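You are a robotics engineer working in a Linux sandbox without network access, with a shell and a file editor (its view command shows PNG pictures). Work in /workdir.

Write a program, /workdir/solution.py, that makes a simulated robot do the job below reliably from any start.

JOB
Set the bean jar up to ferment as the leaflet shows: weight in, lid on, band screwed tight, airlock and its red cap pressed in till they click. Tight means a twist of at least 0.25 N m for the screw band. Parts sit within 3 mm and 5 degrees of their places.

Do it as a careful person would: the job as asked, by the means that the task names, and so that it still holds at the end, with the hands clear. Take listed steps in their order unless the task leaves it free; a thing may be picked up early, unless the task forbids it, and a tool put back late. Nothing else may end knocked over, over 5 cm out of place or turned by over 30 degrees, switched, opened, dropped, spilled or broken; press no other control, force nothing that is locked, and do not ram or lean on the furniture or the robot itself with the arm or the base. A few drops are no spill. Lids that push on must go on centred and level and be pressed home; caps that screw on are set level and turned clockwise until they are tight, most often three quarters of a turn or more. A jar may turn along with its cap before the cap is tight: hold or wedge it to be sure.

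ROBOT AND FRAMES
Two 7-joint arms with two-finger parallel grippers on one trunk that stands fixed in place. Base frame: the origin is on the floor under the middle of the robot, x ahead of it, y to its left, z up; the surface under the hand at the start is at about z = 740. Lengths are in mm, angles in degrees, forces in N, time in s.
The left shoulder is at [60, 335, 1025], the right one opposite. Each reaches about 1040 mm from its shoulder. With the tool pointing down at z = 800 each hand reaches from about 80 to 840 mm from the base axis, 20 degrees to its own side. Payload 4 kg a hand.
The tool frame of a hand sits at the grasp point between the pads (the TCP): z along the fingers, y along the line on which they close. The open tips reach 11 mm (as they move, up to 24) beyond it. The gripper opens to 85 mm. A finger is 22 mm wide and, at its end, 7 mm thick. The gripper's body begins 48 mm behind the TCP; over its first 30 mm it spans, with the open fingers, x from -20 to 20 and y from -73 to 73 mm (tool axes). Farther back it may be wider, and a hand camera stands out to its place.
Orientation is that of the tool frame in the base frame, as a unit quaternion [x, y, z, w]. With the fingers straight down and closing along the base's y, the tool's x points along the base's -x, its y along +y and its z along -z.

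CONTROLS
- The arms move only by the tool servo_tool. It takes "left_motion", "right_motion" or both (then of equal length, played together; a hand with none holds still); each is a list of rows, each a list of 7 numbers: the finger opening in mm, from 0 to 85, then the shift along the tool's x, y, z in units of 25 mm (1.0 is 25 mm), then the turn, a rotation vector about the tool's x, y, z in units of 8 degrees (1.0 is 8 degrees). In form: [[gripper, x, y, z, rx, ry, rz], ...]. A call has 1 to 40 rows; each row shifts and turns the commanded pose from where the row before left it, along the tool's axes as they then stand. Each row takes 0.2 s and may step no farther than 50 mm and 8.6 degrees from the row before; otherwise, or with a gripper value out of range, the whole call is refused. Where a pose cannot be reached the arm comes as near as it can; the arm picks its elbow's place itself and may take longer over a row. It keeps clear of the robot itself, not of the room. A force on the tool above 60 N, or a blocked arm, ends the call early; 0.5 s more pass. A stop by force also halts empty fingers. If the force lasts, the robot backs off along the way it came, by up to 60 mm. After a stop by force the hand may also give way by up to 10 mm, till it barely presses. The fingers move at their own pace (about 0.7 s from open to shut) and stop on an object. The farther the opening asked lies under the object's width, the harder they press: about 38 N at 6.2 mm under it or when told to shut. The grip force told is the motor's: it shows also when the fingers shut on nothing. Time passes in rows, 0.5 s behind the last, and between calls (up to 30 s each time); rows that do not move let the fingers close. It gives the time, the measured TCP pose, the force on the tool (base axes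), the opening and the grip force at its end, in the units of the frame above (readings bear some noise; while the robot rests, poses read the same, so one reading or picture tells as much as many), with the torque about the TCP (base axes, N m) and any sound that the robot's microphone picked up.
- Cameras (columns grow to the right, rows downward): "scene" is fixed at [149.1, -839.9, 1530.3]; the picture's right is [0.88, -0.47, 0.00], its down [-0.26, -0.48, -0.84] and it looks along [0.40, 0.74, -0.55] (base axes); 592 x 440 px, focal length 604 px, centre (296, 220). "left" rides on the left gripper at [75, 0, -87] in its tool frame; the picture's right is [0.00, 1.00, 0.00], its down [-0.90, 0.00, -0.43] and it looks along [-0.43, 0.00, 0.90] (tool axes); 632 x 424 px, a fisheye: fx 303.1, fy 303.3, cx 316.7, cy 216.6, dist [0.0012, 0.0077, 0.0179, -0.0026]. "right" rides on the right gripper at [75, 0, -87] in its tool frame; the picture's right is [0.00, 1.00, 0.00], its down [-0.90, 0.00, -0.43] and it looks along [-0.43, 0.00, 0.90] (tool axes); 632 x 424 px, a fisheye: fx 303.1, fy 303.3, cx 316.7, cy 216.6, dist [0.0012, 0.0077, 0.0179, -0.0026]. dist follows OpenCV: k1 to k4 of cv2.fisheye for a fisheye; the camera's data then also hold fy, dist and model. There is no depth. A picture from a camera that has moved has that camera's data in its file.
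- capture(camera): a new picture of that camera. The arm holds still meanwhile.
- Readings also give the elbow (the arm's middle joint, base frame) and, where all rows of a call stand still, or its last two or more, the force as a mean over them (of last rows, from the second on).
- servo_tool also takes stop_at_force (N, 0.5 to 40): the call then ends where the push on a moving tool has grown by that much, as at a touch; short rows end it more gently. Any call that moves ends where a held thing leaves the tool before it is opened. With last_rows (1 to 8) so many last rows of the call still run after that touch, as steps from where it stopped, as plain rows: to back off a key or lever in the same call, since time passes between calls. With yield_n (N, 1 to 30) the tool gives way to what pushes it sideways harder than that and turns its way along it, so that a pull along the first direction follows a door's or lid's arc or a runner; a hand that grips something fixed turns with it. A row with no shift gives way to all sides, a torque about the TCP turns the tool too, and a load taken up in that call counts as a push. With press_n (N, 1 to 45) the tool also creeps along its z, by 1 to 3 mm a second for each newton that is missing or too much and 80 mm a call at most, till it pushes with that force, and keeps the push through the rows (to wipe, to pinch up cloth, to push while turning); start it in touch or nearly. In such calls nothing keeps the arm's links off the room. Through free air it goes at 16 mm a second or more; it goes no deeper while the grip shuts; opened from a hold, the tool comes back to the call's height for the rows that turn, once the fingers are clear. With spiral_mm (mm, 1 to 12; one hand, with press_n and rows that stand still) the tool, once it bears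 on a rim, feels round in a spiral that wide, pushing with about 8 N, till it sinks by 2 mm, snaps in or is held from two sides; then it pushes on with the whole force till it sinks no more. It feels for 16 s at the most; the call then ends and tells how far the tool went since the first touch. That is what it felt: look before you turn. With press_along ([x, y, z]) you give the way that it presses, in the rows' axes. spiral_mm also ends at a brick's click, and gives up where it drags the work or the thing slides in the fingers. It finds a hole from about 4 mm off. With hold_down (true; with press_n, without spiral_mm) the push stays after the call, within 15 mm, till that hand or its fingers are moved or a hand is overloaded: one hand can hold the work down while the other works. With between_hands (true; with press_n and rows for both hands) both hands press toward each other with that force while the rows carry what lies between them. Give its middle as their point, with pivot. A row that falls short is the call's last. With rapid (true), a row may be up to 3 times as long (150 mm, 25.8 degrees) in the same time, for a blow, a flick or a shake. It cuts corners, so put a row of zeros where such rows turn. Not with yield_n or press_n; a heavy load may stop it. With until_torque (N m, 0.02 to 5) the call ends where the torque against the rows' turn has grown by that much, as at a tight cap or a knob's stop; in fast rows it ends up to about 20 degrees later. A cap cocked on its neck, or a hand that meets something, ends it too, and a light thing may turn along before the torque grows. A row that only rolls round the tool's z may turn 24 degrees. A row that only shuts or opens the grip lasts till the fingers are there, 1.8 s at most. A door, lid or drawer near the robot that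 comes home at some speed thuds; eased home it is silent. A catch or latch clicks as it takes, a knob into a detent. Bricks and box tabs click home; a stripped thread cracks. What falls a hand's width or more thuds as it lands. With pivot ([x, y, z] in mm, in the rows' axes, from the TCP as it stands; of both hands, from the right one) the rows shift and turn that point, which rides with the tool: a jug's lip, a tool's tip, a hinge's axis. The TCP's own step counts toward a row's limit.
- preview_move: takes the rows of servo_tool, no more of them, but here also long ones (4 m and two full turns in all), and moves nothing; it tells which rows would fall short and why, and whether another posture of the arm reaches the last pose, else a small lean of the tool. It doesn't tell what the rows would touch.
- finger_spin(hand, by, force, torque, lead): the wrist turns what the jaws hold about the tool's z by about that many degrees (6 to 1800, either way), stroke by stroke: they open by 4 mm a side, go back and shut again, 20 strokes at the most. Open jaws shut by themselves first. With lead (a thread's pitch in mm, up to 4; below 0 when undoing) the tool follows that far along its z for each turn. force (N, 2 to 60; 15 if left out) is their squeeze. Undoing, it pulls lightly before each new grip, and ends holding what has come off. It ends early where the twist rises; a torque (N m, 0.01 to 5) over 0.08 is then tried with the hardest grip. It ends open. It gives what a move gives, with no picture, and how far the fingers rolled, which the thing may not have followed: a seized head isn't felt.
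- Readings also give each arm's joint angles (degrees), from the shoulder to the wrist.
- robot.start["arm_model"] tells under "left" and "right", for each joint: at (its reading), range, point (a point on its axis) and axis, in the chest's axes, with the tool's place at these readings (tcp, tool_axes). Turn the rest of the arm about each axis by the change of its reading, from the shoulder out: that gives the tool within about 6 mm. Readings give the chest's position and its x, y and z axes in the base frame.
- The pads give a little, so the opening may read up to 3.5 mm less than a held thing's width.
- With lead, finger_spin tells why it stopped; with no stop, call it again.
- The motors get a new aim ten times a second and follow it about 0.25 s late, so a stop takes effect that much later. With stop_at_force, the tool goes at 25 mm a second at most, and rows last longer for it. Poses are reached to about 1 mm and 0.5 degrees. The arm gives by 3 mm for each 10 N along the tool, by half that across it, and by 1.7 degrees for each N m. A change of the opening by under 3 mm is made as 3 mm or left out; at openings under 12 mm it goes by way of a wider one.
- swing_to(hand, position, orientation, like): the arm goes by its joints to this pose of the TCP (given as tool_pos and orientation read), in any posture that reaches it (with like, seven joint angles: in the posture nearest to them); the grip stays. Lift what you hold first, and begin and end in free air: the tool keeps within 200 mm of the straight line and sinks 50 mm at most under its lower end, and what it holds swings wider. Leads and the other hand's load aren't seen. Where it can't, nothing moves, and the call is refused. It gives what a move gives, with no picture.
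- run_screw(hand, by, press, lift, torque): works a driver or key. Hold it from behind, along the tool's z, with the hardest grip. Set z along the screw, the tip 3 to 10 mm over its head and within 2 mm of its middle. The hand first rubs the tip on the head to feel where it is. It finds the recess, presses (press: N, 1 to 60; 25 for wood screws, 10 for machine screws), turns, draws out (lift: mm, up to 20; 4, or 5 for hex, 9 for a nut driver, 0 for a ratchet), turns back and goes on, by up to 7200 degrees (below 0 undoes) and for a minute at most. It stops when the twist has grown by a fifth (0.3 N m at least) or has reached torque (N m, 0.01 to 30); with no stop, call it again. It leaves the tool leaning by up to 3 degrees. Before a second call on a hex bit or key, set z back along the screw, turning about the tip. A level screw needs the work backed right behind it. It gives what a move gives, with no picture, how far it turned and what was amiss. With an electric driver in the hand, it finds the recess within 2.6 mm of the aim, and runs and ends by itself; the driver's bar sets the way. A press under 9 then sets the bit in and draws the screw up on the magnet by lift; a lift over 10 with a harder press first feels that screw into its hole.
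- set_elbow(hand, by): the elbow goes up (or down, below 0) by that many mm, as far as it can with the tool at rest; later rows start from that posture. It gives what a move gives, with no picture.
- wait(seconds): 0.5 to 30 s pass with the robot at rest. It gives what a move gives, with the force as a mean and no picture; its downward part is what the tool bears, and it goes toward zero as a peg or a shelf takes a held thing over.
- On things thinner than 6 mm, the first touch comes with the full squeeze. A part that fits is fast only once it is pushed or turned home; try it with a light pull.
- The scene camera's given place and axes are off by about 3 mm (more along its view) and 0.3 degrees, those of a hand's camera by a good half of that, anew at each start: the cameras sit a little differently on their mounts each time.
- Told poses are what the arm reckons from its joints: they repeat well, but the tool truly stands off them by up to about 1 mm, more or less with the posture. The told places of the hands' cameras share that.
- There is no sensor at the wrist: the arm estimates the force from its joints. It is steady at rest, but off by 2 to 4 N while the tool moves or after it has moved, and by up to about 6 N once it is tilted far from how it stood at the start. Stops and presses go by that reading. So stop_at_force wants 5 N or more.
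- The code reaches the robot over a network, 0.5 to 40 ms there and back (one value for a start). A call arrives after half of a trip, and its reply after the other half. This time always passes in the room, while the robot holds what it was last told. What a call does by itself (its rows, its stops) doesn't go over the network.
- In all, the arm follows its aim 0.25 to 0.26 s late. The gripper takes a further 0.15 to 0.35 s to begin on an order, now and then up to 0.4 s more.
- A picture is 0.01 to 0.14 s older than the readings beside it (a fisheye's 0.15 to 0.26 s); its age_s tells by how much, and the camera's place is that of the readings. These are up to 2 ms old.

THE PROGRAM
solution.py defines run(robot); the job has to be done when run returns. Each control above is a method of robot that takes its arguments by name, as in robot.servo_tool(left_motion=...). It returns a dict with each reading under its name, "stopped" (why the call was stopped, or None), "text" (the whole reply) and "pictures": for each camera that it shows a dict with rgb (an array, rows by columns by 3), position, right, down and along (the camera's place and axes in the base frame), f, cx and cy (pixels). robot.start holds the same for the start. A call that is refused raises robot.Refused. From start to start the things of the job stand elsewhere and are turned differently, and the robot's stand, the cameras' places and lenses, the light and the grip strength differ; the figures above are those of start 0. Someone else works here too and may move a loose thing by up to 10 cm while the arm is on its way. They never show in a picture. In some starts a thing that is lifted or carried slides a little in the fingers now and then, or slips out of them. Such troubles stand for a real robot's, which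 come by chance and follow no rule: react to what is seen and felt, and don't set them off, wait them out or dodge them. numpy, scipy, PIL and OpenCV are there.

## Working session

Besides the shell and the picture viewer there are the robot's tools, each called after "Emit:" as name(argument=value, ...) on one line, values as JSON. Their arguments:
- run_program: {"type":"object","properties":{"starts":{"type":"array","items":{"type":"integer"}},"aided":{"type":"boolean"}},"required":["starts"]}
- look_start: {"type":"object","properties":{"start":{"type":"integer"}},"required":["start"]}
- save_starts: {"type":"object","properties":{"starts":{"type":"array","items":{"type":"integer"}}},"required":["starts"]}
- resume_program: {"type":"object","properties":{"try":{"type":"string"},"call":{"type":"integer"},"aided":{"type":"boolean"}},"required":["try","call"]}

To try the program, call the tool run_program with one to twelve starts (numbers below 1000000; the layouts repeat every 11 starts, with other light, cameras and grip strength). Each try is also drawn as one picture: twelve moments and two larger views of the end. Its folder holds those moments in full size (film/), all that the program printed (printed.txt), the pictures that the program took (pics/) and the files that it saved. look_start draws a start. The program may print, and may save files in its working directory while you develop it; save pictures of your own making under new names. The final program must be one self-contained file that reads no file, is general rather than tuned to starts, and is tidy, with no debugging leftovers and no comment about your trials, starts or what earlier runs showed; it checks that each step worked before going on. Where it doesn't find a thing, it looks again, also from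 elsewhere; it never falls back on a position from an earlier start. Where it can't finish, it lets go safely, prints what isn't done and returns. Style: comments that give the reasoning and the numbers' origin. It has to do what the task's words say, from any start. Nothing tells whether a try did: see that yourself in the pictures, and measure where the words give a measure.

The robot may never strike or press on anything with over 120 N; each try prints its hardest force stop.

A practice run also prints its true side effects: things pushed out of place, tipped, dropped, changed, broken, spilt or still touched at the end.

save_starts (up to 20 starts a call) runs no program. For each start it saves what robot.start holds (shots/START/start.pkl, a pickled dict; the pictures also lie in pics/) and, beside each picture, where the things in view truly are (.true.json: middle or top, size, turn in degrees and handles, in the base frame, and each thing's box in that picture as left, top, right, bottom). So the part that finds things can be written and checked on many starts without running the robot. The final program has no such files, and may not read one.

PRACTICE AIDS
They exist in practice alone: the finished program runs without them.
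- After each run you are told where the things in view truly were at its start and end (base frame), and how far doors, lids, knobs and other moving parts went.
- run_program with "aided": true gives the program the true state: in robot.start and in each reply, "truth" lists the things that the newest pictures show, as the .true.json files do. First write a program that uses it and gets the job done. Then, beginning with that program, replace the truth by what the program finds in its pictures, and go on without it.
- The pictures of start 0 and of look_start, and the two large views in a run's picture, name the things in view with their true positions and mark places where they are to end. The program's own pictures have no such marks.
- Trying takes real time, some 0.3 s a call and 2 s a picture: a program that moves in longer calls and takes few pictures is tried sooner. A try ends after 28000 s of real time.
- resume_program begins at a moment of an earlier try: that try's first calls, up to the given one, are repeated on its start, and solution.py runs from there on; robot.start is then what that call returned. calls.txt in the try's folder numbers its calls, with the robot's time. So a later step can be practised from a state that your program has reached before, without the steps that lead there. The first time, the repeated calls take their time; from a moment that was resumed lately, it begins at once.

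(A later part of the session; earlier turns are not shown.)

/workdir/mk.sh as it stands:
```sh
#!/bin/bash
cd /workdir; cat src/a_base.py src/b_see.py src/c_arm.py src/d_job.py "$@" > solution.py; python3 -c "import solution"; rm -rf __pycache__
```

```bash
cd /workdir && sed -n 1301,1606p solution.py
```

```text
                self.park(self.right)
            for other in GRIPS:
                near = other in self.places and cdist(points, other.cloud(self.places[other])).min() < 25
                if near and other is not shape:
                    self.disturbed.add(other)
                    self.grasp(arm, other)
                    self.put_down(arm)

    def put_down(self, arm):
        """Lays the held part on the bare table, as nearly the usual way up as the hand can lean.
        It leans sideways, so that it can come back from the other side and turn the part on."""
        shape, held = arm.load
        width, boxes, points = arm.measured()[2], arm.boxes(), self.obstacles(arm)
        spots = [self.free_spot(vec(500, y * arm.outward, TABLE), [self.jar]) for y in (260, 400, 130)]
        options = []
        for (rank, spot), roll in itertools.product(enumerate(spots), range(-180, 180, 20)):
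            rotation = tool_frame(arm.bearing(spot) + roll)
            axis = rotation @ held.axis
            usual = axis * FLAT if shape is AIRLOCK else UP
            # Tilted by under 55 degrees, any part falls onto its foot. If that is out of reach,
            # it is laid at the next tilt at which it rests, so that it does not topple and roll.
            tilt = max(angle(axis, usual) - LEAN, 0)
            if tilt > 55:
                tilt = max(tilt, min(rest for rest in shape.rests if rest > tilt - 20))
            rotation = turn(np.cross(axis, usual), angle(axis, usual) - tilt) @ rotation
            # The move ends at a touch, 4 mm too low for the part or with the hand still 2 mm clear.
            part = shape.cloud(Pose(rotation @ held.centre, rotation @ held.axis))[:, 2].min()
            hand = lowest(hand_boxes(width), np.zeros(3), rotation)
            position = spot - rotation @ held.centre * FLAT - min(part + 4, hand - 2) * UP
            if all(arm.chain.at_ease(at, rotation) and clearance(boxes, at, rotation, points) > 20
                   for at in (position, position + 55 * UP)):
                cost = 200 * rank + abs(roll) + 400 * abs((axis - usual) @ heading(arm.bearing(spot)))
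                options.append((cost, position, rotation))
        if not options:
            raise Trouble(f"there is no room to lay the {shape.name} down")
        _, position, rotation = min(options, key=lambda option: option[0])
        self.travel(arm, position + 55 * UP, rotation)
        arm.move(position, step=3, touch=TOUCH)
        self.places[shape] = arm.holding()
        arm.fingers(width + 18)
        arm.shift(-50 * rotation[:, 2])

    # ------------------------------------------------------------ the jar

    def jar_marks(self):
        """What tells the jar's place, best first, as (shape, its middle's height over the jar's).
        The glass is faint, so what is already on the jar serves as its mark."""
        marks = [(JAR, TABLE)] if LID not in self.mounted else []
        if LID in self.mounted and AIRLOCK not in self.mounted:
            marks += [(GROMMET, SEATS[AIRLOCK].missed - GROMMET.height)]
        if BAND in self.mounted:
            marks += [(BAND, SEATS[BAND].home if self.screwed else SEATS[BAND].entered)]
        return [(shape, foot - TABLE + (shape.height - JAR.height) / 2) for shape, foot in marks]

    def sight_jar(self, views, place):
        """Measures where the jar stands, near that place, and tells whether it is there."""
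        for shape, rise in self.jar_marks():
            guess = Pose(JAR.resting(place, TABLE).centre + rise * UP, UP)
            found = fit(shape, guess, views, shift=(2.5, 2.5, 0.5), tilt=(0.2, 0.2, 0.2))
            if found.support > 0.35:
                self.jar, self.jar_in_doubt = JAR.resting(found.centre, TABLE).centre, False
                return True
        # A jar that is held cannot have gone anywhere.
        self.jar_in_doubt = not self.right.holds(JAR)
        return not self.jar_in_doubt

    def top_views(self, arm, variant):
        top = SEATS[CAP if AIRLOCK in self.mounted else LID].missed
        return self.close_views(arm, vec(*self.jar[:2], top), variant)

    def find_jar(self, arm, variant=0):
        """Finds the jar from above and gives two close views of its top."""
        lost, leads = self.jar is None, self.search(arm, JAR)
        for variant in range(variant, variant + 4):
            if lost:
                lead = next(leads, None)
                if lead is None:
                    break
                self.jar = lead.centre
            before, views = self.jar, self.top_views(arm, variant)
            rough = self.matches(Plan(views, around(before, 130)), JAR)[0].centre
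            lost = not (self.sight_jar(views, rough) or self.sight_jar(views, before))
            if not lost and norm(self.jar - before) < 30:
                return views
        raise Trouble("the jar is not made out")

    def take_jar(self, pitch):
        """The right hand takes the jar by its side. At a pitch of 72 degrees it passes over
        the parts on the boards; at 90 it leaves the most room over the jar's mouth."""
        arm, rotation = self.right, tool_frame(SIDE, pitch, SIDE)

        def grip(back):
            # At 832 the pads lie just under the jar's shoulder, so that it hangs upright from them.
            return vec(*self.jar[:2], 832) - (back + (5 if pitch < 90 else 9)) * heading(SIDE)

        arm.fingers(85)
        self.travel(arm, grip(90), rotation)
        # A finger tips the jar with less force than the arm can feel, so between two looks
        # it goes 20 mm at most once it is near; the jar rocks back from that.
        for back in (55, 37, 18, 0):
            if not self.sight_jar([arm.look()], self.jar):
                raise Trouble("the jar is no longer where it was")
            if arm.move(grip(back), step=5, touch=TOUCH + 3):
                raise Trouble("the fingers met something on their way to the jar")
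        arm.fingers(0)
        if not arm.spans(2 * JAR.radius):
            raise Trouble("the fingers have no hold on the jar")
        arm.hold(JAR, Pose(self.jar, UP))
        self.jar = arm.holding().centre

    def set_jar_down(self):
        """Lowers the jar onto the table, first righting it if it has swivelled in the fingers."""
        arm = self.right
        shape, rise = self.jar_marks()[0]
        # A jar that does not show where it was gripped has slid down and dragged its foot,
        # which may tilt it sideways too. Lifted clear again, it shows how it hangs now.
        for slid, lift, sway in ((0, 0, 0.4), (foot_of(JAR, arm.holding())[2] - TABLE - 2, 8, 8)):
            arm.shift(lift * UP, step=4)
            view, held = arm.look(), arm.holding()
            found = fit(shape, Pose(held.centre + rise * held.axis - slid * UP, held.axis), [view],
                        shift=(8, sway, max(sway, 4)), tilt=(6, sway, 6), axes=arm.rotation)
            if found.support > MATCH:
                break
        if found.support > MATCH and angle(found.axis, UP) > 3:
            arm.hold(JAR, Pose(found.centre - rise * found.axis, found.axis))
            arm.move(arm.position, turn_onto(found.axis, UP) @ arm.rotation)
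        arm.shift((TABLE - 3 - foot_of(JAR, arm.holding())[2]) * UP, step=2, touch=TOUCH)
        self.jar = JAR.resting(arm.holding().centre, TABLE).centre

    def release_jar(self):
        arm = self.right
        if foot_of(JAR, arm.holding())[2] > TABLE + 3:
            self.set_jar_down()
        arm.fingers(85)
        arm.shift(-75 * heading(SIDE))

    def move_jar(self, place):
        """Carries the jar to the place, 14 mm over whatever lies on its way."""
        arm = self.right
        self.take_jar(72)
        if self.jar_home is None:
            self.jar_home = self.jar
        points = np.vstack([self.boards, *(shape.cloud(pose) for shape, pose in self.places.items())])
        way = np.linspace(self.jar, place, 30)[:, None, :2]
        passed = np.linalg.norm(way - points[:, :2], axis=2).min(0) < JAR.radius + 8
        arm.shift((points[passed, 2].max(initial=TABLE) + 14 - TABLE) * UP, step=5)
        arm.shift((place - self.jar) * FLAT, step=15)
        self.release_jar()

    def hold_jar(self):
        """Ends with the right hand round the jar, at a spot where the left hand works over it."""
        self.park(self.left)
        self.find_jar(self.right)
        spot = self.free_spot(WORK_SPOT, [])
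        if norm((spot - self.jar) * FLAT) > 25:
            self.move_jar(spot)
        self.take_jar(90)

    def leave_jar(self):
        self.park(self.left)
        if self.right.holds(JAR):
            self.release_jar()
        self.park(self.right)

    def return_jar(self):
        if self.jar_home is not None:
            self.find_jar(self.right)
            if norm(self.jar - self.jar_home) > 25:
                self.move_jar(self.jar_home)
                self.find_jar(self.right)

    # ------------------------------------------------------------ putting on

    def aim(self, shape, view):
        """Where the part has to come down. The airlock may lean by a degree, which moves its
        rim by more than the 0.6 mm that the cap allows, so the cap is aimed at the rim itself."""
        if not self.sight_jar([view], self.jar):
            raise Trouble("the jar is no longer where it was")
        if shape in COVERS:
            # A last look at what is about to be covered: a cocked lid would keep the band off its thread.
            under = COVERS[shape]
            found = fit(under, under.resting(self.jar, SEATS[under].home), [view], shift=(2, 2, 2), tilt=(10, 10, 10))
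            if found.support < MATCH or angle(found.axis, UP) > 7:
                self.mounted.remove(under)
                self.places[under] = found
                raise Trouble(f"the {under.name} no longer lies level in its place")
        if shape is CAP:
            guess = AIRLOCK.resting(self.jar, SEATS[AIRLOCK].home)
            found = fit(AIRLOCK, guess, [view], shift=(1, 1, 0.5), tilt=(1, 1, 1))
            if found.support > 0.8:
                return found.centre + found.axis * AIRLOCK.height / 2
        return self.jar

    def hover(self, arm, height, rotation):
        """Brings the held part's foot to that height near the jar, and gives a view of both."""
        shape = arm.load[0]
        # Drawn back by about its offset, the camera is over the jar and the part is out of its
        # way. Right on the axis, the airlock's rim hides the lid, which is as white as the rim.
        # A level hand needs only 5 mm to see the grommet past its own palm.
        back = 5 * rotation[:, 2] if shape is AIRLOCK else (75 if shape is CAP else 60) * rotation[:, 0]
        # The airlock can slide down by 45 mm and still hang in the fingers. Its stem would then
        # sweep the jar over, so it comes and goes that much higher.
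        for spare in (45, 0) if shape is AIRLOCK else (0,):
            position = shape.resting(self.jar - back, height + spare).centre - rotation @ arm.load[1].centre
            self.travel(arm, position, rotation)
            view = arm.look()
            if not self.lies_straight(arm, view):
                arm.shift((45 - spare) * UP)
                self.put_down(arm)
                raise Trouble(f"the {shape.name} has shifted in the fingers")
        return view

    def put_on(self, arm):
        """Lowers the held part into its place. The height at which it stops tells whether
        it went in; if not, all is measured again and it is tried a little aside."""
        shape = arm.load[0]
        seat = SEATS[shape]
        nominal = {AIRLOCK: LEVEL, CAP: tool_frame(0)}.get(shape, OVER_JAR)
        over = SEATS[AIRLOCK if shape is BAND else shape].missed + 8
        # Steps of the golden angle fill a disc of 2 mm evenly, about 1.2 mm apart: the cap's play.
        for miss in (0, *range(9)):
            nudge = 0.7 * np.sqrt(miss) * heading(137.5 * miss)
            view = self.hover(arm, over + 15, nominal)
            aim, held = self.aim(shape, view) + nudge, arm.load[1]
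            rotation = turn_onto(nominal @ held.axis, UP) @ nominal
            start = shape.resting(aim, over).centre - rotation @ held.centre
            arm.follow(arm.course([start + 6 * UP, start], rotation, step=12))
            # The arm stops up to 1 mm from where it is told; that much is made up.
            arm.shift((aim - foot_of(shape, arm.holding())) * FLAT)
            arm.shift((seat.entered - 4 - foot_of(shape, arm.holding())[2]) * UP, step=2, touch=TOUCH)
            if foot_of(shape, arm.holding())[2] < seat.entered + min(0.45 * (seat.missed - seat.entered), 5):
                return
            arm.move(start + 10 * UP, step=5)
        raise Trouble(f"the {shape.name} does not go into its place")

    def press(self, arm, force, depth):
        """Pushes down until it clicks, the force is reached or the tool has sunk by depth.
        The arm is a spring of about 2 N a mm, so 2 mm steps raise the push gently."""
        start, height = arm.position, arm.measured()[0][2]
        rest = arm.reading("contact_force")[2]
        while (not arm.clicked and arm.reading("contact_force")[2] - rest < force
               and height - arm.measured()[0][2] < depth and start[2] - arm.position[2] < depth + 35):
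            arm.shift(-2 * UP, pressing=True)
        sunk = height - arm.measured()[0][2]
        arm.move(start - (sunk - 1.5) * UP, step=4, pressing=True)

    def let_go(self, arm):
        """Leaves the part on the jar. A push fit is first pressed as hard as the pads bear without
        sliding, so that it stands by itself; often that makes it click."""
        shape = arm.load[0]
        if shape in (AIRLOCK, CAP):
            self.press(arm, *((22, 12) if shape is AIRLOCK else (15, 4)))
        self.mounted.add(shape)
        # Inside the jar's mouth the fingers have only 5 mm to open by.
        arm.fingers(GRIPS[shape].width + (5 if shape is WEIGHT else 16))
        self.back_off(arm)

    def check_seat(self, arm, shape, fastened):
        """Checks by sight that the part stands on the jar's axis, home if it is fastened. One
        that is neither seated nor fastened counts as loose again, where it was seen, if it was."""
        seat = SEATS[shape]
        play = 0 if fastened else (seat.entered - seat.home) / 2
        # The limits are 3 mm and 5 degrees, plus what a fit errs by. A push fit may lean until it is pressed.
        lean = 12 if arm is self.right and not fastened else 7
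        for variant in range(2):
            views = self.top_views(arm, variant) if arm is self.left else self.find_jar(arm, variant)
            # One loose fit may stray, as from the airlock's clear cup to the white float in it.
            # So each height that the part can stand at is tried, both narrowly and loosely.
            found = max((fit(shape, shape.resting(self.jar, foot), views, (slack, slack, 2), tilt=[1.5 * slack] * 3)
                         for foot in np.arange(seat.home, seat.entered + 1, 4.5) for slack in (0.5, 2)), key=support_of)
            off = foot_of(shape, found) - vec(*self.jar[:2], seat.home + play)
            in_place = norm(off * FLAT) < 4 and abs(off[2]) < 3.5 + play and angle(found.axis, UP) < lean
            if found.support > 0.3 and in_place:
                return
        if not fastened:
            self.mounted.remove(shape)
            self.missing.add(shape)
            if shape is not AIRLOCK:
                guess = Plan(views, around(self.jar, 40)).find(shape, seat.missed - BOARD)
                found = max(found, fit(shape, guess, views, shift=(5, 5, 8), tilt=(15, 15, 15)), key=support_of)
            if found.support > MATCH:
                self.places[shape] = found
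        raise Trouble(f"the {shape.name} does not sit on the jar as it should")

    def stack(self, shape):
        """Puts the part on the jar, from wherever it is by now."""
        arm = self.right if shape in (AIRLOCK, CAP) else self.left
        if shape not in self.mounted:
            if shape in COVERS and COVERS[shape] not in self.mounted:
                self.stack(COVERS[shape])
            try:
                self.pick_up(arm, shape)
            except Unreachable:
                self.make_room(arm, shape)
                if shape in self.places or shape not in self.missing:
                    raise
                # It is nowhere on the table, so it may be on the jar after all.
                self.mounted.add(shape)
            else:
                arm.clicked = False
                self.put_on(arm)
                self.let_go(arm)
        self.check_seat(arm, shape, fastened=arm.clicked)

    def tighten(self):
        """Sets the band on and screws it down, while the right hand keeps the jar from turning."""
```

Emit:
run_program(starts=[146,147,148,149,150,151,152,153,154,155,156,157])

```text
start 146: the program ran to its end; ended at 538 s after 352 calls; force stops 0; side effects: none; picture: runs/065_start146/film.png
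truly, at the start (base frame, mm): bean jar middle [675.0, -84.0, 807.0], turned -100.0 degrees; pickle weight middle [702.0, 57.0, 761.0], turned -118.0 degrees; vented lid middle [761.0, 174.0, 759.0], turned -16.0 degrees; screw band middle [581.0, 15.0, 755.0], turned -164.0 degrees; airlock middle [677.0, -331.0, 764.0], turned 150.0 degrees; airlock cap middle [600.0, -197.0, 755.0], turned 26.0 degrees; pale green board middle [697.0, 91.0, 744.0], turned -92.0 degrees; pale green peg board middle [647.0, -281.0, 754.0], turned -97.0 degrees
truly, at the end (base frame, mm): bean jar middle [676.0, -84.0, 807.0], turned -101.0 degrees; pickle weight middle [676.0, -84.0, 855.0], turned -120.0 degrees; vented lid middle [676.0, -83.0, 880.0], turned -12.0 degrees; screw band middle [676.0, -84.0, 871.0], turned -33.0 degrees; airlock middle [676.0, -83.0, 920.0], turned -109.0 degrees; airlock cap middle [676.0, -83.0, 964.0], turned 14.0 degrees; pale green peg board middle [647.0, -281.0, 754.0], turned -97.0 degrees; pale green board middle [697.0, 91.0, 744.0], turned -92.0 degrees
Done: the jar is set up to ferment.

start 147: the program ran to its end; ended at 542 s after 352 calls; force stops 0; side effects: none; picture: runs/065_start147/film.png
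truly, at the start (base frame, mm): bean jar middle [661.0, -13.0, 807.0], turned -105.0 degrees; pickle weight middle [766.0, 251.0, 761.0], turned 171.0 degrees; vented lid middle [582.0, 176.0, 759.0], turned 99.0 degrees; screw band middle [727.0, 125.0, 757.0], turned 172.0 degrees; airlock middle [710.0, -279.0, 764.0], turned 137.0 degrees; airlock cap middle [793.0, -138.0, 752.0], turned -126.0 degrees; pale green board middle [680.0, 164.0, 744.0], turned -79.0 degrees; pale green peg board middle [676.0, -231.0, 754.0], turned -96.0 degrees
truly, at the end (base frame, mm): bean jar middle [661.0, -13.0, 807.0], turned -104.0 degrees; pickle weight middle [661.0, -13.0, 855.0], turned 163.0 degrees; vented lid middle [660.0, -13.0, 880.0], turned 100.0 degrees; screw band middle [661.0, -13.0, 871.0], turned -14.0 degrees; airlock middle [660.0, -13.0, 920.0], turned -109.0 degrees; airlock cap middle [660.0, -13.0, 964.0], turned -66.0 degrees; pale green peg board middle [676.0, -231.0, 754.0], turned -96.0 degrees; pale green board middle [680.0, 164.0, 744.0], turned -79.0 degrees
Done: the jar is set up to ferment.

start 148: the program ran to its end; ended at 563 s after 369 calls; force stops 0; side effects: none; picture: runs/065_start148/film.png
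truly, at the start (base frame, mm): bean jar middle [710.0, -114.0, 807.0], turned -80.0 degrees; pickle weight middle [864.0, 28.0, 759.0], turned -165.0 degrees; vented lid middle [710.0, 179.0, 759.0], turned 178.0 degrees; screw band middle [682.0, 24.0, 757.0], turned -164.0 degrees; airlock middle [711.0, -376.0, 764.0], turned 42.0 degrees; airlock cap middle [782.0, -325.0, 755.0], turned 180.0 degrees; pale green board middle [746.0, 110.0, 744.0], turned -90.0 degrees
truly, at the end (base frame, mm): bean jar middle [710.0, -113.0, 807.0], turned -81.0 degrees; pickle weight middle [710.0, -113.0, 855.0], turned -97.0 degrees; vented lid middle [710.0, -113.0, 880.0], turned 176.0 degrees; screw band middle [710.0, -113.0, 871.0], turned 21.0 degrees; airlock middle [710.0, -113.0, 920.0], turned -111.0 degrees; airlock cap middle [710.0, -113.0, 964.0], turned -180.0 degrees; pale green peg board middle [742.0, -281.0, 754.0], turned -89.0 degrees; pale green board middle [746.0, 110.0, 744.0], turned -90.0 degrees
Done: the jar is set up to ferment.

start 149: the program ran to its end; ended at 508 s after 333 calls; force stops 0; side effects: none; picture: runs/065_start149/film.png
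truly, at the start (base frame, mm): bean jar middle [660.0, -59.0, 807.0], turned -81.0 degrees; pickle weight middle [616.0, 89.0, 761.0], turned -116.0 degrees; vented lid middle [758.0, 255.0, 759.0], turned 121.0 degrees; screw band middle [604.0, 188.0, 757.0], turned -15.0 degrees; airlock middle [646.0, -342.0, 764.0], turned 5.0 degrees; airlock cap middle [607.0, -228.0, 755.0], turned 135.0 degrees; pale green peg board middle [696.0, -240.0, 754.0], turned -90.0 degrees; pale green board middle [689.0, 171.0, 744.0], turned -93.0 degrees
truly, at the end (base frame, mm): bean jar middle [661.0, -58.0, 807.0], turned -81.0 degrees; pickle weight middle [662.0, -58.0, 855.0], turned -117.0 degrees; vented lid middle [661.0, -57.0, 880.0], turned 106.0 degrees; screw band middle [661.0, -58.0, 871.0], turned 159.0 degrees; airlock middle [661.0, -57.0, 920.0], turned -99.0 degrees; airlock cap middle [661.0, -57.0, 964.0], turned 145.0 degrees; pale green peg board middle [696.0, -240.0, 754.0], turned -90.0 degrees; pale green board middle [689.0, 171.0, 744.0], turned -93.0 degrees
Done: the jar is set up to ferment.

start 150: the program ran to its end; ended at 616 s after 419 calls; force stops 0; side effects: none; picture: runs/065_start150/film.png
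truly, at the start (base frame, mm): bean jar middle [711.0, 39.0, 807.0], turned -110.0 degrees; pickle weight middle [845.0, 107.0, 758.0], turned -99.0 degrees; vented lid middle [707.0, 261.0, 759.0], turned 72.0 degrees; screw band middle [655.0, 170.0, 757.0], turned -171.0 degrees; airlock middle [706.0, -253.0, 764.0], turned 56.0 degrees; airlock cap middle [625.0, -151.0, 753.0], turned -80.0 degrees
truly, at the end (base frame, mm): bean jar middle [709.0, 40.0, 807.0], turned -109.0 degrees; pickle weight middle [708.0, 40.0, 855.0], turned -41.0 degrees; vented lid middle [709.0, 41.0, 880.0], turned 41.0 degrees; screw band middle [709.0, 40.0, 871.0], turned 3.0 degrees; airlock middle [709.0, 41.0, 920.0], turned -108.0 degrees; airlock cap middle [709.0, 41.0, 964.0], turned -80.0 degrees; pale green board middle [727.0, 203.0, 744.0], turned -86.0 degrees; pale green peg board middle [746.0, -190.0, 754.0], turned -90.0 degrees
Trouble: the right arm was stopped: stopped in row 10 (right hand): the held thing left the tool; the commanded pose is now the measured one.
Done: the jar is set up to ferment.

start 151: the program ran to its end; ended at 548 s after 362 calls; force stops 0; side effects: none; picture: runs/065_start151/film.png
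truly, at the start (base frame, mm): bean jar middle [677.0, -80.0, 807.0], turned -83.0 degrees; pickle weight middle [707.0, 84.0, 761.0], turned 102.0 degrees; vented lid middle [785.0, 209.0, 759.0], turned 65.0 degrees; screw band middle [583.0, 75.0, 755.0], turned -46.0 degrees; airlock middle [651.0, -363.0, 764.0], turned -16.0 degrees; airlock cap middle [713.0, -303.0, 755.0], turned -138.0 degrees
truly, at the end (base frame, mm): bean jar middle [676.0, -79.0, 807.0], turned -83.0 degrees; pickle weight middle [676.0, -79.0, 855.0], turned 101.0 degrees; vented lid middle [676.0, -79.0, 880.0], turned 50.0 degrees; screw band middle [676.0, -79.0, 871.0], turned 106.0 degrees; airlock middle [676.0, -79.0, 920.0], turned -99.0 degrees; airlock cap middle [676.0, -79.0, 964.0], turned -139.0 degrees; pale green peg board middle [689.0, -265.0, 754.0], turned -96.0 degrees; pale green board middle [698.0, 146.0, 744.0], turned -91.0 degrees
Done: the jar is set up to ferment.

start 152: the program ran to its end; ended at 530 s after 349 calls; force stops 0; side effects: none; picture: runs/065_start152/film.png
truly, at the start (base frame, mm): bean jar middle [690.0, -15.0, 807.0], turned -83.0 degrees; pickle weight middle [704.0, 149.0, 761.0], turned -20.0 degrees; vented lid middle [732.0, 269.0, 759.0], turned 105.0 degrees; screw band middle [604.0, 129.0, 757.0], turned -35.0 degrees; airlock middle [575.0, -249.0, 764.0], turned 36.0 degrees; airlock cap middle [662.0, -168.0, 755.0], turned -97.0 degrees; pale green board middle [664.0, 195.0, 744.0], turned -78.0 degrees; pale green peg board middle [681.0, -252.0, 754.0], turned -97.0 degrees
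truly, at the end (base frame, mm): bean jar middle [692.0, -13.0, 807.0], turned -83.0 degrees; pickle weight middle [692.0, -13.0, 855.0], turned -21.0 degrees; vented lid middle [692.0, -12.0, 880.0], turned 85.0 degrees; screw band middle [692.0, -13.0, 871.0], turned 140.0 degrees; airlock middle [692.0, -12.0, 920.0], turned -110.0 degrees; airlock cap middle [692.0, -12.0, 964.0], turned -117.0 degrees; pale green board middle [664.0, 195.0, 744.0], turned -78.0 degrees; pale green peg board middle [681.0, -252.0, 754.0], turned -97.0 degrees
Done: the jar is set up to ferment.

start 153: the program ran to its end; ended at 538 s after 352 calls; force stops 0; side effects: none; picture: runs/065_start153/film.png
truly, at the start (base frame, mm): bean jar middle [723.0, -169.0, 807.0], turned -66.0 degrees; pickle weight middle [623.0, 40.0, 758.0], turned 5.0 degrees; vented lid middle [740.0, 145.0, 759.0], turned -100.0 degrees; screw band middle [765.0, -12.0, 757.0], turned -171.0 degrees; airlock middle [716.0, -359.0, 764.0], turned 43.0 degrees; airlock cap middle [695.0, -267.0, 755.0], turned -155.0 degrees
truly, at the end (base frame, mm): bean jar middle [723.0, -170.0, 807.0], turned -60.0 degrees; pickle weight middle [722.0, -170.0, 855.0], turned -30.0 degrees; vented lid middle [723.0, -170.0, 880.0], turned -102.0 degrees; screw band middle [723.0, -170.0, 871.0], turned 15.0 degrees; airlock middle [724.0, -169.0, 921.0], turned -110.0 degrees; airlock cap middle [724.0, -169.0, 964.0], turned -144.0 degrees; pale green peg board middle [743.0, -339.0, 754.0], turned -89.0 degrees
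Done: the jar is set up to ferment.

start 154: the program ran to its end; ended at 532 s after 352 calls; force stops 0; side effects: none; picture: runs/065_start154/film.png
truly, at the start (base frame, mm): bean jar middle [660.0, -24.0, 807.0], turned -70.0 degrees; pickle weight middle [619.0, 216.0, 761.0], turned -174.0 degrees; vented lid middle [674.0, 282.0, 759.0], turned 83.0 degrees; screw band middle [584.0, 119.0, 755.0], turned -170.0 degrees; airlock middle [653.0, -143.0, 764.0], turned -107.0 degrees; airlock cap middle [732.0, -229.0, 755.0], turned -171.0 degrees; pale green peg board middle [685.0, -196.0, 754.0], turned -95.0 degrees
truly, at the end (base frame, mm): bean jar middle [660.0, -25.0, 807.0], turned -69.0 degrees; pickle weight middle [659.0, -24.0, 855.0], turned 175.0 degrees; vented lid middle [660.0, -25.0, 880.0], turned 62.0 degrees; screw band middle [660.0, -25.0, 871.0], turned -35.0 degrees; airlock middle [660.0, -25.0, 920.0], turned -113.0 degrees; airlock cap middle [660.0, -25.0, 964.0], turned 149.0 degrees; pale green peg board middle [685.0, -196.0, 754.0], turned -95.0 degrees; pale green board middle [698.0, 182.0, 744.0], turned -99.0 degrees
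Trouble: the weight slipped out of the fingers.
Trouble: the airlock slipped out of the fingers.
Done: the jar is set up to ferment.

start 155: the program ran to its end; ended at 650 s after 457 calls; force stops 0; side effects: none; picture: runs/065_start155/film.png
truly, at the start (base frame, mm): bean jar middle [657.0, -66.0, 807.0], turned -110.0 degrees; pickle weight middle [725.0, 83.0, 761.0], turned -40.0 degrees; vented lid middle [785.0, 191.0, 759.0], turned 16.0 degrees; screw band middle [577.0, 122.0, 757.0], turned 121.0 degrees; airlock middle [648.0, -342.0, 764.0], turned 165.0 degrees; airlock cap middle [740.0, -255.0, 755.0], turned 86.0 degrees; pale green board middle [689.0, 114.0, 744.0], turned -93.0 degrees
truly, at the end (base frame, mm): bean jar middle [654.0, -69.0, 807.0], turned -111.0 degrees; pickle weight middle [654.0, -70.0, 855.0], turned -41.0 degrees; vented lid middle [878.0, 197.0, 755.0], turned 165.0 degrees; screw band middle [577.0, 122.0, 757.0], turned 121.0 degrees; airlock middle [648.0, -342.0, 764.0], turned 165.0 degrees; airlock cap middle [740.0, -255.0, 755.0], turned 86.0 degrees; pale green peg board middle [654.0, -258.0, 754.0], turned -102.0 degrees; pale green board middle [689.0, 114.0, 744.0], turned -93.0 degrees
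Trouble: the lid slipped out of the fingers.
Trouble: the lid is not made out anywhere.
Trouble: the lid is not made out anywhere.
Trouble: the lid is not made out anywhere.
Trouble: the lid is not made out anywhere.
Trouble: the lid is not made out anywhere.
Trouble: the lid is not made out anywhere.
Trouble: the lid is not made out anywhere.
Not done: put the lid on, screw the band on tight, clear the way for the airlock, press the airlock in, press the red cap on.

start 156: the program ran to its end; ended at 599 s after 395 calls; force stops 0; side effects: none; picture: runs/065_start156/film.png
truly, at the start (base frame, mm): bean jar middle [729.0, -91.0, 807.0], turned -74.0 degrees; pickle weight middle [770.0, 90.0, 761.0], turned -16.0 degrees; vented lid middle [627.0, 19.0, 756.0], turned -161.0 degrees; screw band middle [669.0, 142.0, 757.0], turned 18.0 degrees; airlock middle [743.0, -195.0, 764.0], turned -109.0 degrees; airlock cap middle [708.0, -350.0, 755.0], turned 172.0 degrees
truly, at the end (base frame, mm): bean jar middle [728.0, -89.0, 807.0], turned -74.0 degrees; pickle weight middle [727.0, -89.0, 855.0], turned -26.0 degrees; vented lid middle [728.0, -89.0, 880.0], turned 159.0 degrees; screw band middle [728.0, -89.0, 871.0], turned -165.0 degrees; airlock middle [728.0, -89.0, 920.0], turned -117.0 degrees; airlock cap middle [728.0, -89.0, 964.0], turned 171.0 degrees; pale green peg board middle [730.0, -272.0, 754.0], turned -94.0 degrees; pale green board middle [746.0, 110.0, 744.0], turned -90.0 degrees
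Trouble: the weight is no longer where it was.
Done: the jar is set up to ferment.

start 157: the program ran to its end; ended at 519 s after 336 calls; force stops 0; side effects: none; picture: runs/065_start157/film.png
truly, at the start (base frame, mm): bean jar middle [675.0, -85.0, 807.0], turned -100.0 degrees; pickle weight middle [702.0, 56.0, 761.0], turned -118.0 degrees; vented lid middle [761.0, 174.0, 759.0], turned -16.0 degrees; screw band middle [581.0, 15.0, 755.0], turned -164.0 degrees; airlock middle [677.0, -331.0, 764.0], turned 150.0 degrees; airlock cap middle [600.0, -197.0, 755.0], turned 26.0 degrees; pale green peg board middle [647.0, -282.0, 754.0], turned -97.0 degrees
truly, at the end (base frame, mm): bean jar middle [675.0, -83.0, 807.0], turned -100.0 degrees; pickle weight middle [676.0, -83.0, 855.0], turned -120.0 degrees; vented lid middle [675.0, -83.0, 880.0], turned 10.0 degrees; screw band middle [675.0, -83.0, 871.0], turned -16.0 degrees; airlock middle [675.0, -83.0, 920.0], turned -105.0 degrees; airlock cap middle [675.0, -83.0, 964.0], turned 17.0 degrees; pale green peg board middle [647.0, -282.0, 754.0], turned -97.0 degrees; pale green board middle [697.0, 91.0, 744.0], turned -92.0 degrees
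Done: the jar is set up to ferment.
```

View /workdir/runs/065_start155/film.png

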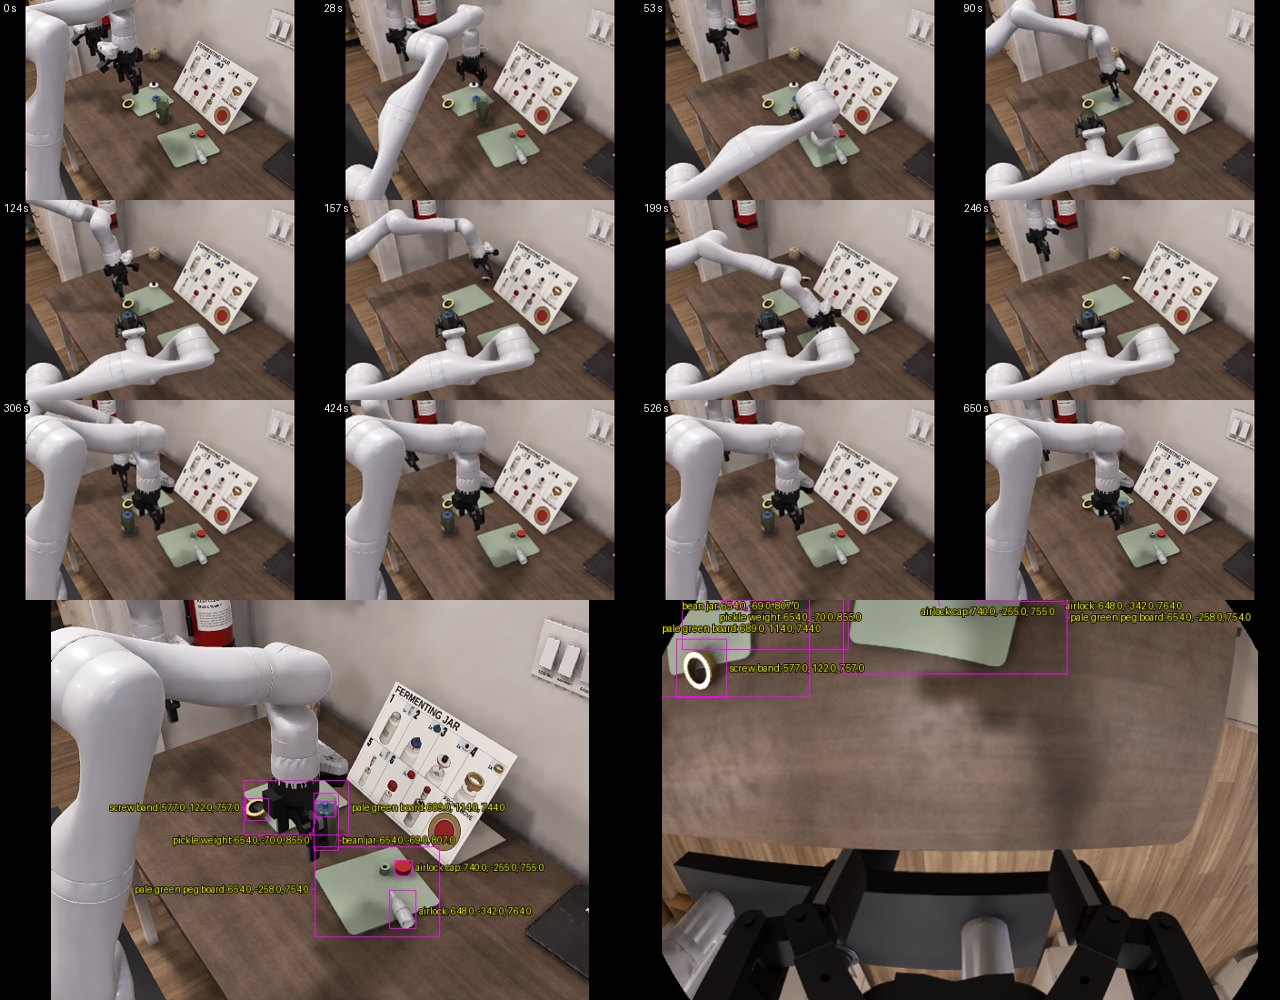

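```bash
cd /workdir; ls runs/065_start155/ runs/065_start155/film; ls runs/065_start155/pics | wc -l; ls runs/065_start155/pics | head -30; sed -n 1,12p runs/065_start155/calls.txt | cut -c1-200; grep -n -i "left the tool" runs/065_start155/calls.txt | cut -c1-300; grep -n -i "left the tool" runs/065_start150/calls.txt | cut -c1-300
```

```text
runs/065_start155/:
calls.txt
film
film.png
pics
printed.txt
solution.py

runs/065_start155/film:
00_0s.png
01_28s.png
02_53s.png
03_90s.png
04_124s.png
05_157s.png
06_199s.png
07_246s.png
08_306s.png
09_424s.png
10_526s.png
11_650s.png
256
000_left.json
000_left.png
000_right.json
000_right.png
000_scene.json
000_scene.png
004_left.json
004_left.png
008_right.json
008_right.png
013_right.json
013_right.png
016_right.json
016_right.png
026_right.json
026_right.png
029_right.json
029_right.png
033_right.json
033_right.png
036_right.json
036_right.png
045_right.json
045_right.png
053_right.json
053_right.png
057_right.json
057_right.png
060_right.json
060_right.png
1 5.3 s servo_tool
2 6.3 s wait
3 6.3 s capture
4 11.6 s servo_tool
5 12.6 s wait
6 12.6 s capture
7 22.4 s servo_tool
8 23.8 s servo_tool
9 24.8 s wait
10 24.8 s capture
11 26.0 s servo_tool
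12 27.0 s wait
```

```bash
cd /workdir && ls runs/065_start155/pics/*left.png | tr '\n' ' ' | sed 's#runs/065_start155/pics/##g'; echo; cat dev/lab.py; cat mont.py; awk '{printf "%s:%s:%s ", $1,$2,substr($4,1,4)}' runs/065_start155/calls.txt | cut -c1-3000
```

```text
000_left.png 004_left.png 070_left.png 073_left.png 079_left.png 083_left.png 087_left.png 091_left.png 102_left.png 105_left.png 109_left.png 112_left.png 118_left.png 121_left.png 128_left.png 131_left.png 135_left.png 138_left.png 142_left.png 145_left.png 148_left.png 152_left.png 155_left.png 159_left.png 162_left.png 165_left.png 169_left.png 172_left.png 176_left.png 179_left.png 182_left.png 186_left.png 189_left.png 193_left.png 196_left.png 199_left.png 213_left.png 216_left.png 219_left.png 223_left.png 226_left.png 229_left.png 232_left.png 236_left.png 239_left.png 242_left.png 246_left.png 249_left.png 256_left.png 259_left.png 263_left.png 266_left.png 269_left.png 272_left.png 276_left.png 279_left.png 282_left.png 285_left.png 293_left.png 296_left.png 299_left.png 302_left.png 306_left.png 309_left.png 312_left.png 315_left.png 318_left.png 322_left.png 325_left.png 328_left.png 335_left.png 339_left.png 342_left.png 345_left.png 348_left.png 351_left.png 354_left.png 358_left.png 361_left.png 364_left.png 367_left.png 370_left.png 378_left.png 381_left.png 384_left.png 387_left.png 390_left.png 393_left.png 397_left.png 400_left.png 403_left.png 406_left.png 409_left.png 412_left.png 420_left.png 423_left.png 426_left.png 429_left.png 432_left.png 438_left.png 441_left.png 444_left.png 447_left.png 450_left.png 
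import sys; sys.path.insert(0,'/workdir/dev')
from util import *
for f in sorted(glob.glob('/workdir/src/[a-c]_*.py')): exec(compile(open(f).read(),f,'exec'))
np.set_printoptions(precision=2,suppress=True,linewidth=200)
def hands_of(r,cam): return [(A(r[h+'_tool_pos'],float),Rot.from_quat(r[h+'_orientation']).as_matrix(),r[h+'_gripper_width']) for h in (cam,'left' if cam=='right' else 'right')]
_st={}
def start(n):
    if n not in _st: _st[n]=pickle.load(open('/workdir/shots/%d/start.pkl'%n,'rb'))
    return _st[n]
def sview(n,cam,err=None): s=start(n); return View(s['pictures'][cam],hands_of(s,cam),err,None)
def oview(pat,n=9,err=None):
    f=sorted(glob.glob('/workdir/runs/'+pat+'*'))[0]; d=pickle.load(open(f,'rb')); cam=f.split('/')[-1].split('_')[1]
    v=View(d['pic'],hands_of(d['read'],cam),err,sview(n,cam).cast); v.truth={t['name']:t for t in d['truth'] or []}; return v
def draw(v,items,size=None,z=3,label=''):
    im=np.ascontiguousarray(v.picture['rgb'][...,::-1]); sh,po=items[0]
    c=v.project(po.centre); size=size or 75
    x0,y0=int(c[0]-size),int(c[1]-size)
    im=cv2.warpAffine(im,np.float32([[z,0,-z*x0],[0,z,-z*y0]]),(int(2*size*z),int(2*size*z)),flags=cv2.INTER_CUBIC)
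    for sh,po in items:
        F=frame_of(po.axis); p,ac,dk,ct=sh.edges((v.eye-po.centre)@F); P=po.centre+p@F.T; ok=v.sees(P)
        for q,k in zip((v.project(P[ok])-[x0,y0])*z,ct[ok]): cv2.circle(im,(int(round(q[0])),int(round(q[1]))),1,(0,255,255) if k else (255,0,255),-1)
    cv2.putText(im,label,(4,14),0,.45,(0,255,0),1)
    return im
def rdir(r):
    r=str(r); a,_,b=r.partition('.')
    return sorted(glob.glob('/workdir/runs/%03d_'%int(a)+('start'+b if b else '*')))[0]
def rview(r,n):
    d=pickle.load(open(rdir(r)+'/v%03d.pkl'%n,'rb')); d['pic']['rgb']=cv2.imdecode(d['pic']['rgb'],1)
    v=View(d['pic'],d['hands'],d['mount'],d['cast']); v.truth=d['truth']; v.who=d['who']; v.load=d['load']; v.side=d['side']; v.n=n; return v
def rfits(r): return pickle.load(open(rdir(r)+'/fits.pkl','rb'))
def fviews(r,f):
    V=[rview(r,n) for n in f['views']]
    for v,e in zip(V,f['eyes']): v.eye=e
    return V
import cv2, sys, numpy as np
def mont(files, out, cols=3, scale=1.0):
    ims=[cv2.imread(f) if isinstance(f,str) else f for f in files]
    if scale!=1: ims=[cv2.resize(i,None,fx=scale,fy=scale,interpolation=cv2.INTER_CUBIC if scale>1 else cv2.INTER_AREA) for i in ims]
    h=max(i.shape[0] for i in ims); w=max(i.shape[1] for i in ims)
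    rows=(len(ims)+cols-1)//cols
    M=np.zeros((rows*h,cols*w,3),np.uint8)
    for k,i in enumerate(ims):
        M[k//cols*h:k//cols*h+i.shape[0],k%cols*w:k%cols*w+i.shape[1]]=i
    cv2.imwrite(out,M)
if __name__=='__main__':
    mont(sys.argv[4:],sys.argv[1],int(sys.argv[2]),float(sys.argv[3]))
1:5.3:serv 2:6.3:wait 3:6.3:capt 4:11.6:serv 5:12.6:wait 6:12.6:capt 7:22.4:serv 8:23.8:serv 9:24.8:wait 10:24.8:capt 11:26.0:serv 12:27.0:wait 13:27.0:capt 14:28.2:serv 15:31.4:serv 16:35.5:swin 17:39.8:swin 18:42.0:serv 19:43.0:wait 20:43.0:capt 21:45.3:serv 22:46.3:wait 23:46.3:capt 24:47.8:serv 25:48.8:wait 26:48.9:capt 27:50.4:serv 28:51.4:wait 29:51.4:capt 30:52.9:serv 31:54.7:serv 32:55.8:serv 33:58.7:serv 34:59.4:serv 35:60.4:wait 36:60.4:capt 37:63.2:serv 38:64.5:serv 39:65.8:serv 40:66.5:serv 41:67.6:serv 42:68.6:wait 43:68.7:capt 44:71.0:serv 45:72.0:wait 46:72.0:capt 47:73.5:serv 48:74.5:wait 49:74.5:capt 50:76.0:serv 51:77.1:wait 52:77.1:capt 53:78.6:serv 54:80.4:serv 55:83.0:serv 56:84.1:wait 57:84.1:capt 58:85.2:serv 59:86.2:wait 60:86.2:capt 61:89.5:serv 62:90.9:serv 63:91.6:serv 64:92.6:wait 65:92.6:capt 66:95.7:serv 67:96.7:wait 68:96.7:capt 69:98.2:serv 70:99.6:serv 71:100.6:wait 72:100.6:capt 73:108.8:serv 74:109.8:wait 75:109.8:capt 76:112.1:serv 77:112.8:serv 78:117.8:serv 79:118.9:serv 80:120.6:serv 81:122.1:serv 82:123.4:serv 83:124.5:wait 84:124.5:capt 85:125.6:serv 86:126.6:wait 87:126.6:capt 88:130.1:serv 89:131.1:wait 90:131.1:capt 91:133.1:serv 92:134.1:wait 93:134.1:capt 94:137.8:serv 95:138.9:serv 96:139.6:serv 97:140.6:wait 98:140.6:capt 99:143.7:serv 100:144.7:wait 101:144.7:capt 102:146.1:serv 103:147.6:serv 104:149.1:serv 105:150.0:serv 106:151.0:wait 107:151.0:capt 108:152.3:serv 109:153.3:wait 110:153.3:capt 111:156.5:serv 112:157.5:wait 113:157.5:capt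 114:159.4:serv 115:160.4:wait 116:160.5:capt 117:164.9:serv 118:165.9:wait 119:165.9:capt 120:168.5:serv 121:169.5:wait 122:169.5:capt 123:171.9:serv 124:173.0:wait 125:173.0:capt 126:176.0:serv 127:177.0:wait 128:177.0:capt 129:180.2:serv 130:181.2:wait 131:181.2:capt 132:185.2:serv 133:186.2:wait 134:186.2:capt 135:189.6:serv 136:190.6:wait 137:190.6:capt 138:193.9:serv 139:194.9:wait 140:194.9:capt 141:198.9:serv 142:199.9:wait 143:199.9:capt 144:201.8:serv 145:202.8:wait 146:202.8:capt 147:208.5:serv 148:209.5:wait 149:209.6:capt 150:211.5:serv 151:212.5:wait 152:212.5:capt 153:218.3:serv 154:219.3:wait 155:219.3:capt 156:221.2:serv 157:222.2:wait 158:222.2:capt 159:230.5:serv 160:231.5:wait 161:231.5:capt 162:232.7:serv 163:233.7:wait 164:233.7:capt 165:237.3:serv 166:238.3:wait 167:238.3:capt 168:239.5:serv 169:240.5:wait 170:240.5:capt 171:244.9:serv 172:246.2:serv 173:247.5:serv 174:250.0:serv 175:255.1:swin 176:258.1:swin 177:259.5:serv 178:261.0:serv 179:261.7:serv 180:263.2:serv 181:264.2:wait 182:264.2:capt 183:266.9:serv 184:267.9:wait 185:267.9:capt 186:270.3:serv 187:271.3:wait 188:271.3:capt 189:274.6:serv 190:275.6:wait 191:275.6:capt 192:278.9:serv 193:279.9:wait 194:279.9:capt 195:283.2:serv 196:284.2:wait 197:284.2:capt 198:287.1:serv 199:288.1:wait 200:288.1:capt 201:290.7:serv 202:291.7:wait 203:291.8:capt 204:296.6:serv 205:297.6:wait 206:297.6:capt 207:299.5:serv 208:300.6:wait 209:300.6:capt 210:305.0:serv 211:306.1:wait 212:306.1:capt 2
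```

View /workdir/runs/065_start155/film/07_246s.png

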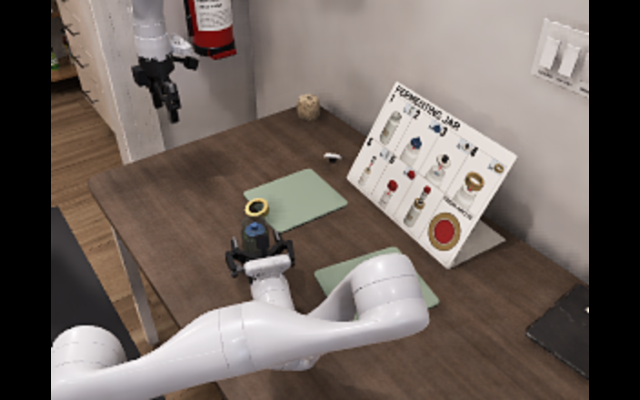

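```bash
cd /workdir && python3 mont.py view/a.png 3 0.7 $(for n in 128 131 135 138 142 145 148 152 155; do echo runs/065_start155/pics/${n}_left.png; done) && ./mk.sh dev/hook.py
```

```text
(no output)
```

View /workdir/view/a.png

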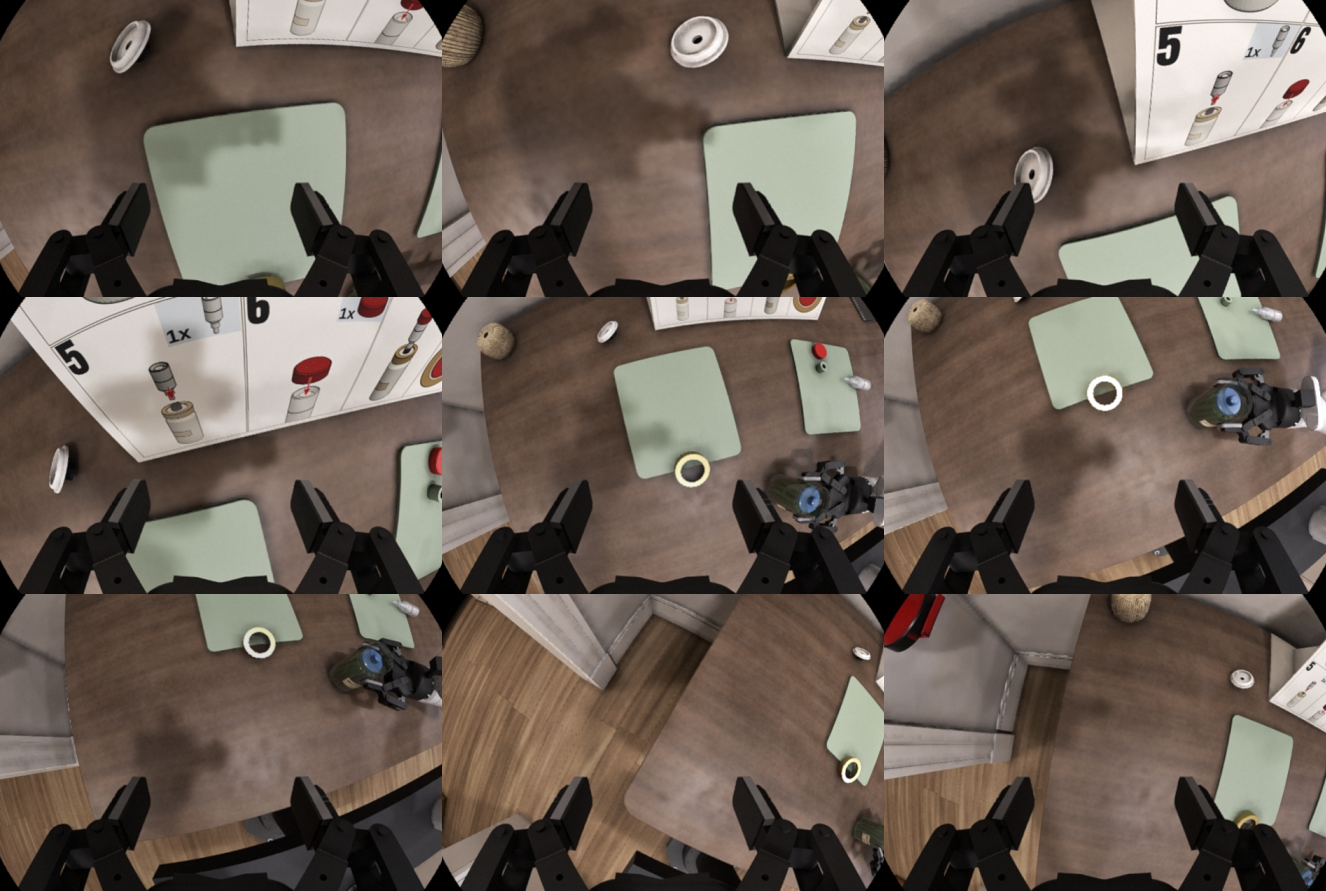

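Emit:
run_program(starts=[155])

```text
start 155: the program ran to its end; ended at 668 s after 489 calls; force stops 0; side effects: none; picture: runs/066_start155/film.png
truly, at the start (base frame, mm): bean jar middle [657.0, -66.0, 807.0], turned -110.0 degrees; pickle weight middle [725.0, 83.0, 761.0], turned -40.0 degrees; vented lid middle [785.0, 191.0, 759.0], turned 16.0 degrees; screw band middle [577.0, 122.0, 757.0], turned 121.0 degrees; airlock middle [648.0, -342.0, 764.0], turned 165.0 degrees; airlock cap middle [740.0, -255.0, 755.0], turned 86.0 degrees; pale green board middle [689.0, 114.0, 744.0], turned -93.0 degrees
truly, at the end (base frame, mm): bean jar middle [657.0, -64.0, 807.0], turned -136.0 degrees; pickle weight middle [657.0, -63.0, 855.0], turned -41.0 degrees; vented lid middle [658.0, -65.0, 880.0], turned -20.0 degrees; screw band middle [657.0, -64.0, 871.0], turned -87.0 degrees; airlock middle [658.0, -65.0, 920.0], turned -98.0 degrees; airlock cap middle [658.0, -65.0, 964.0], turned 77.0 degrees; pale green peg board middle [654.0, -258.0, 754.0], turned -102.0 degrees; pale green board middle [689.0, 114.0, 744.0], turned -93.0 degrees
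 435.6 #298 TROUBLE put_on<stack: the airlock does not go into its place
Done: the jar is set up to ferment.
END t 668 calls 489 pics 97
```

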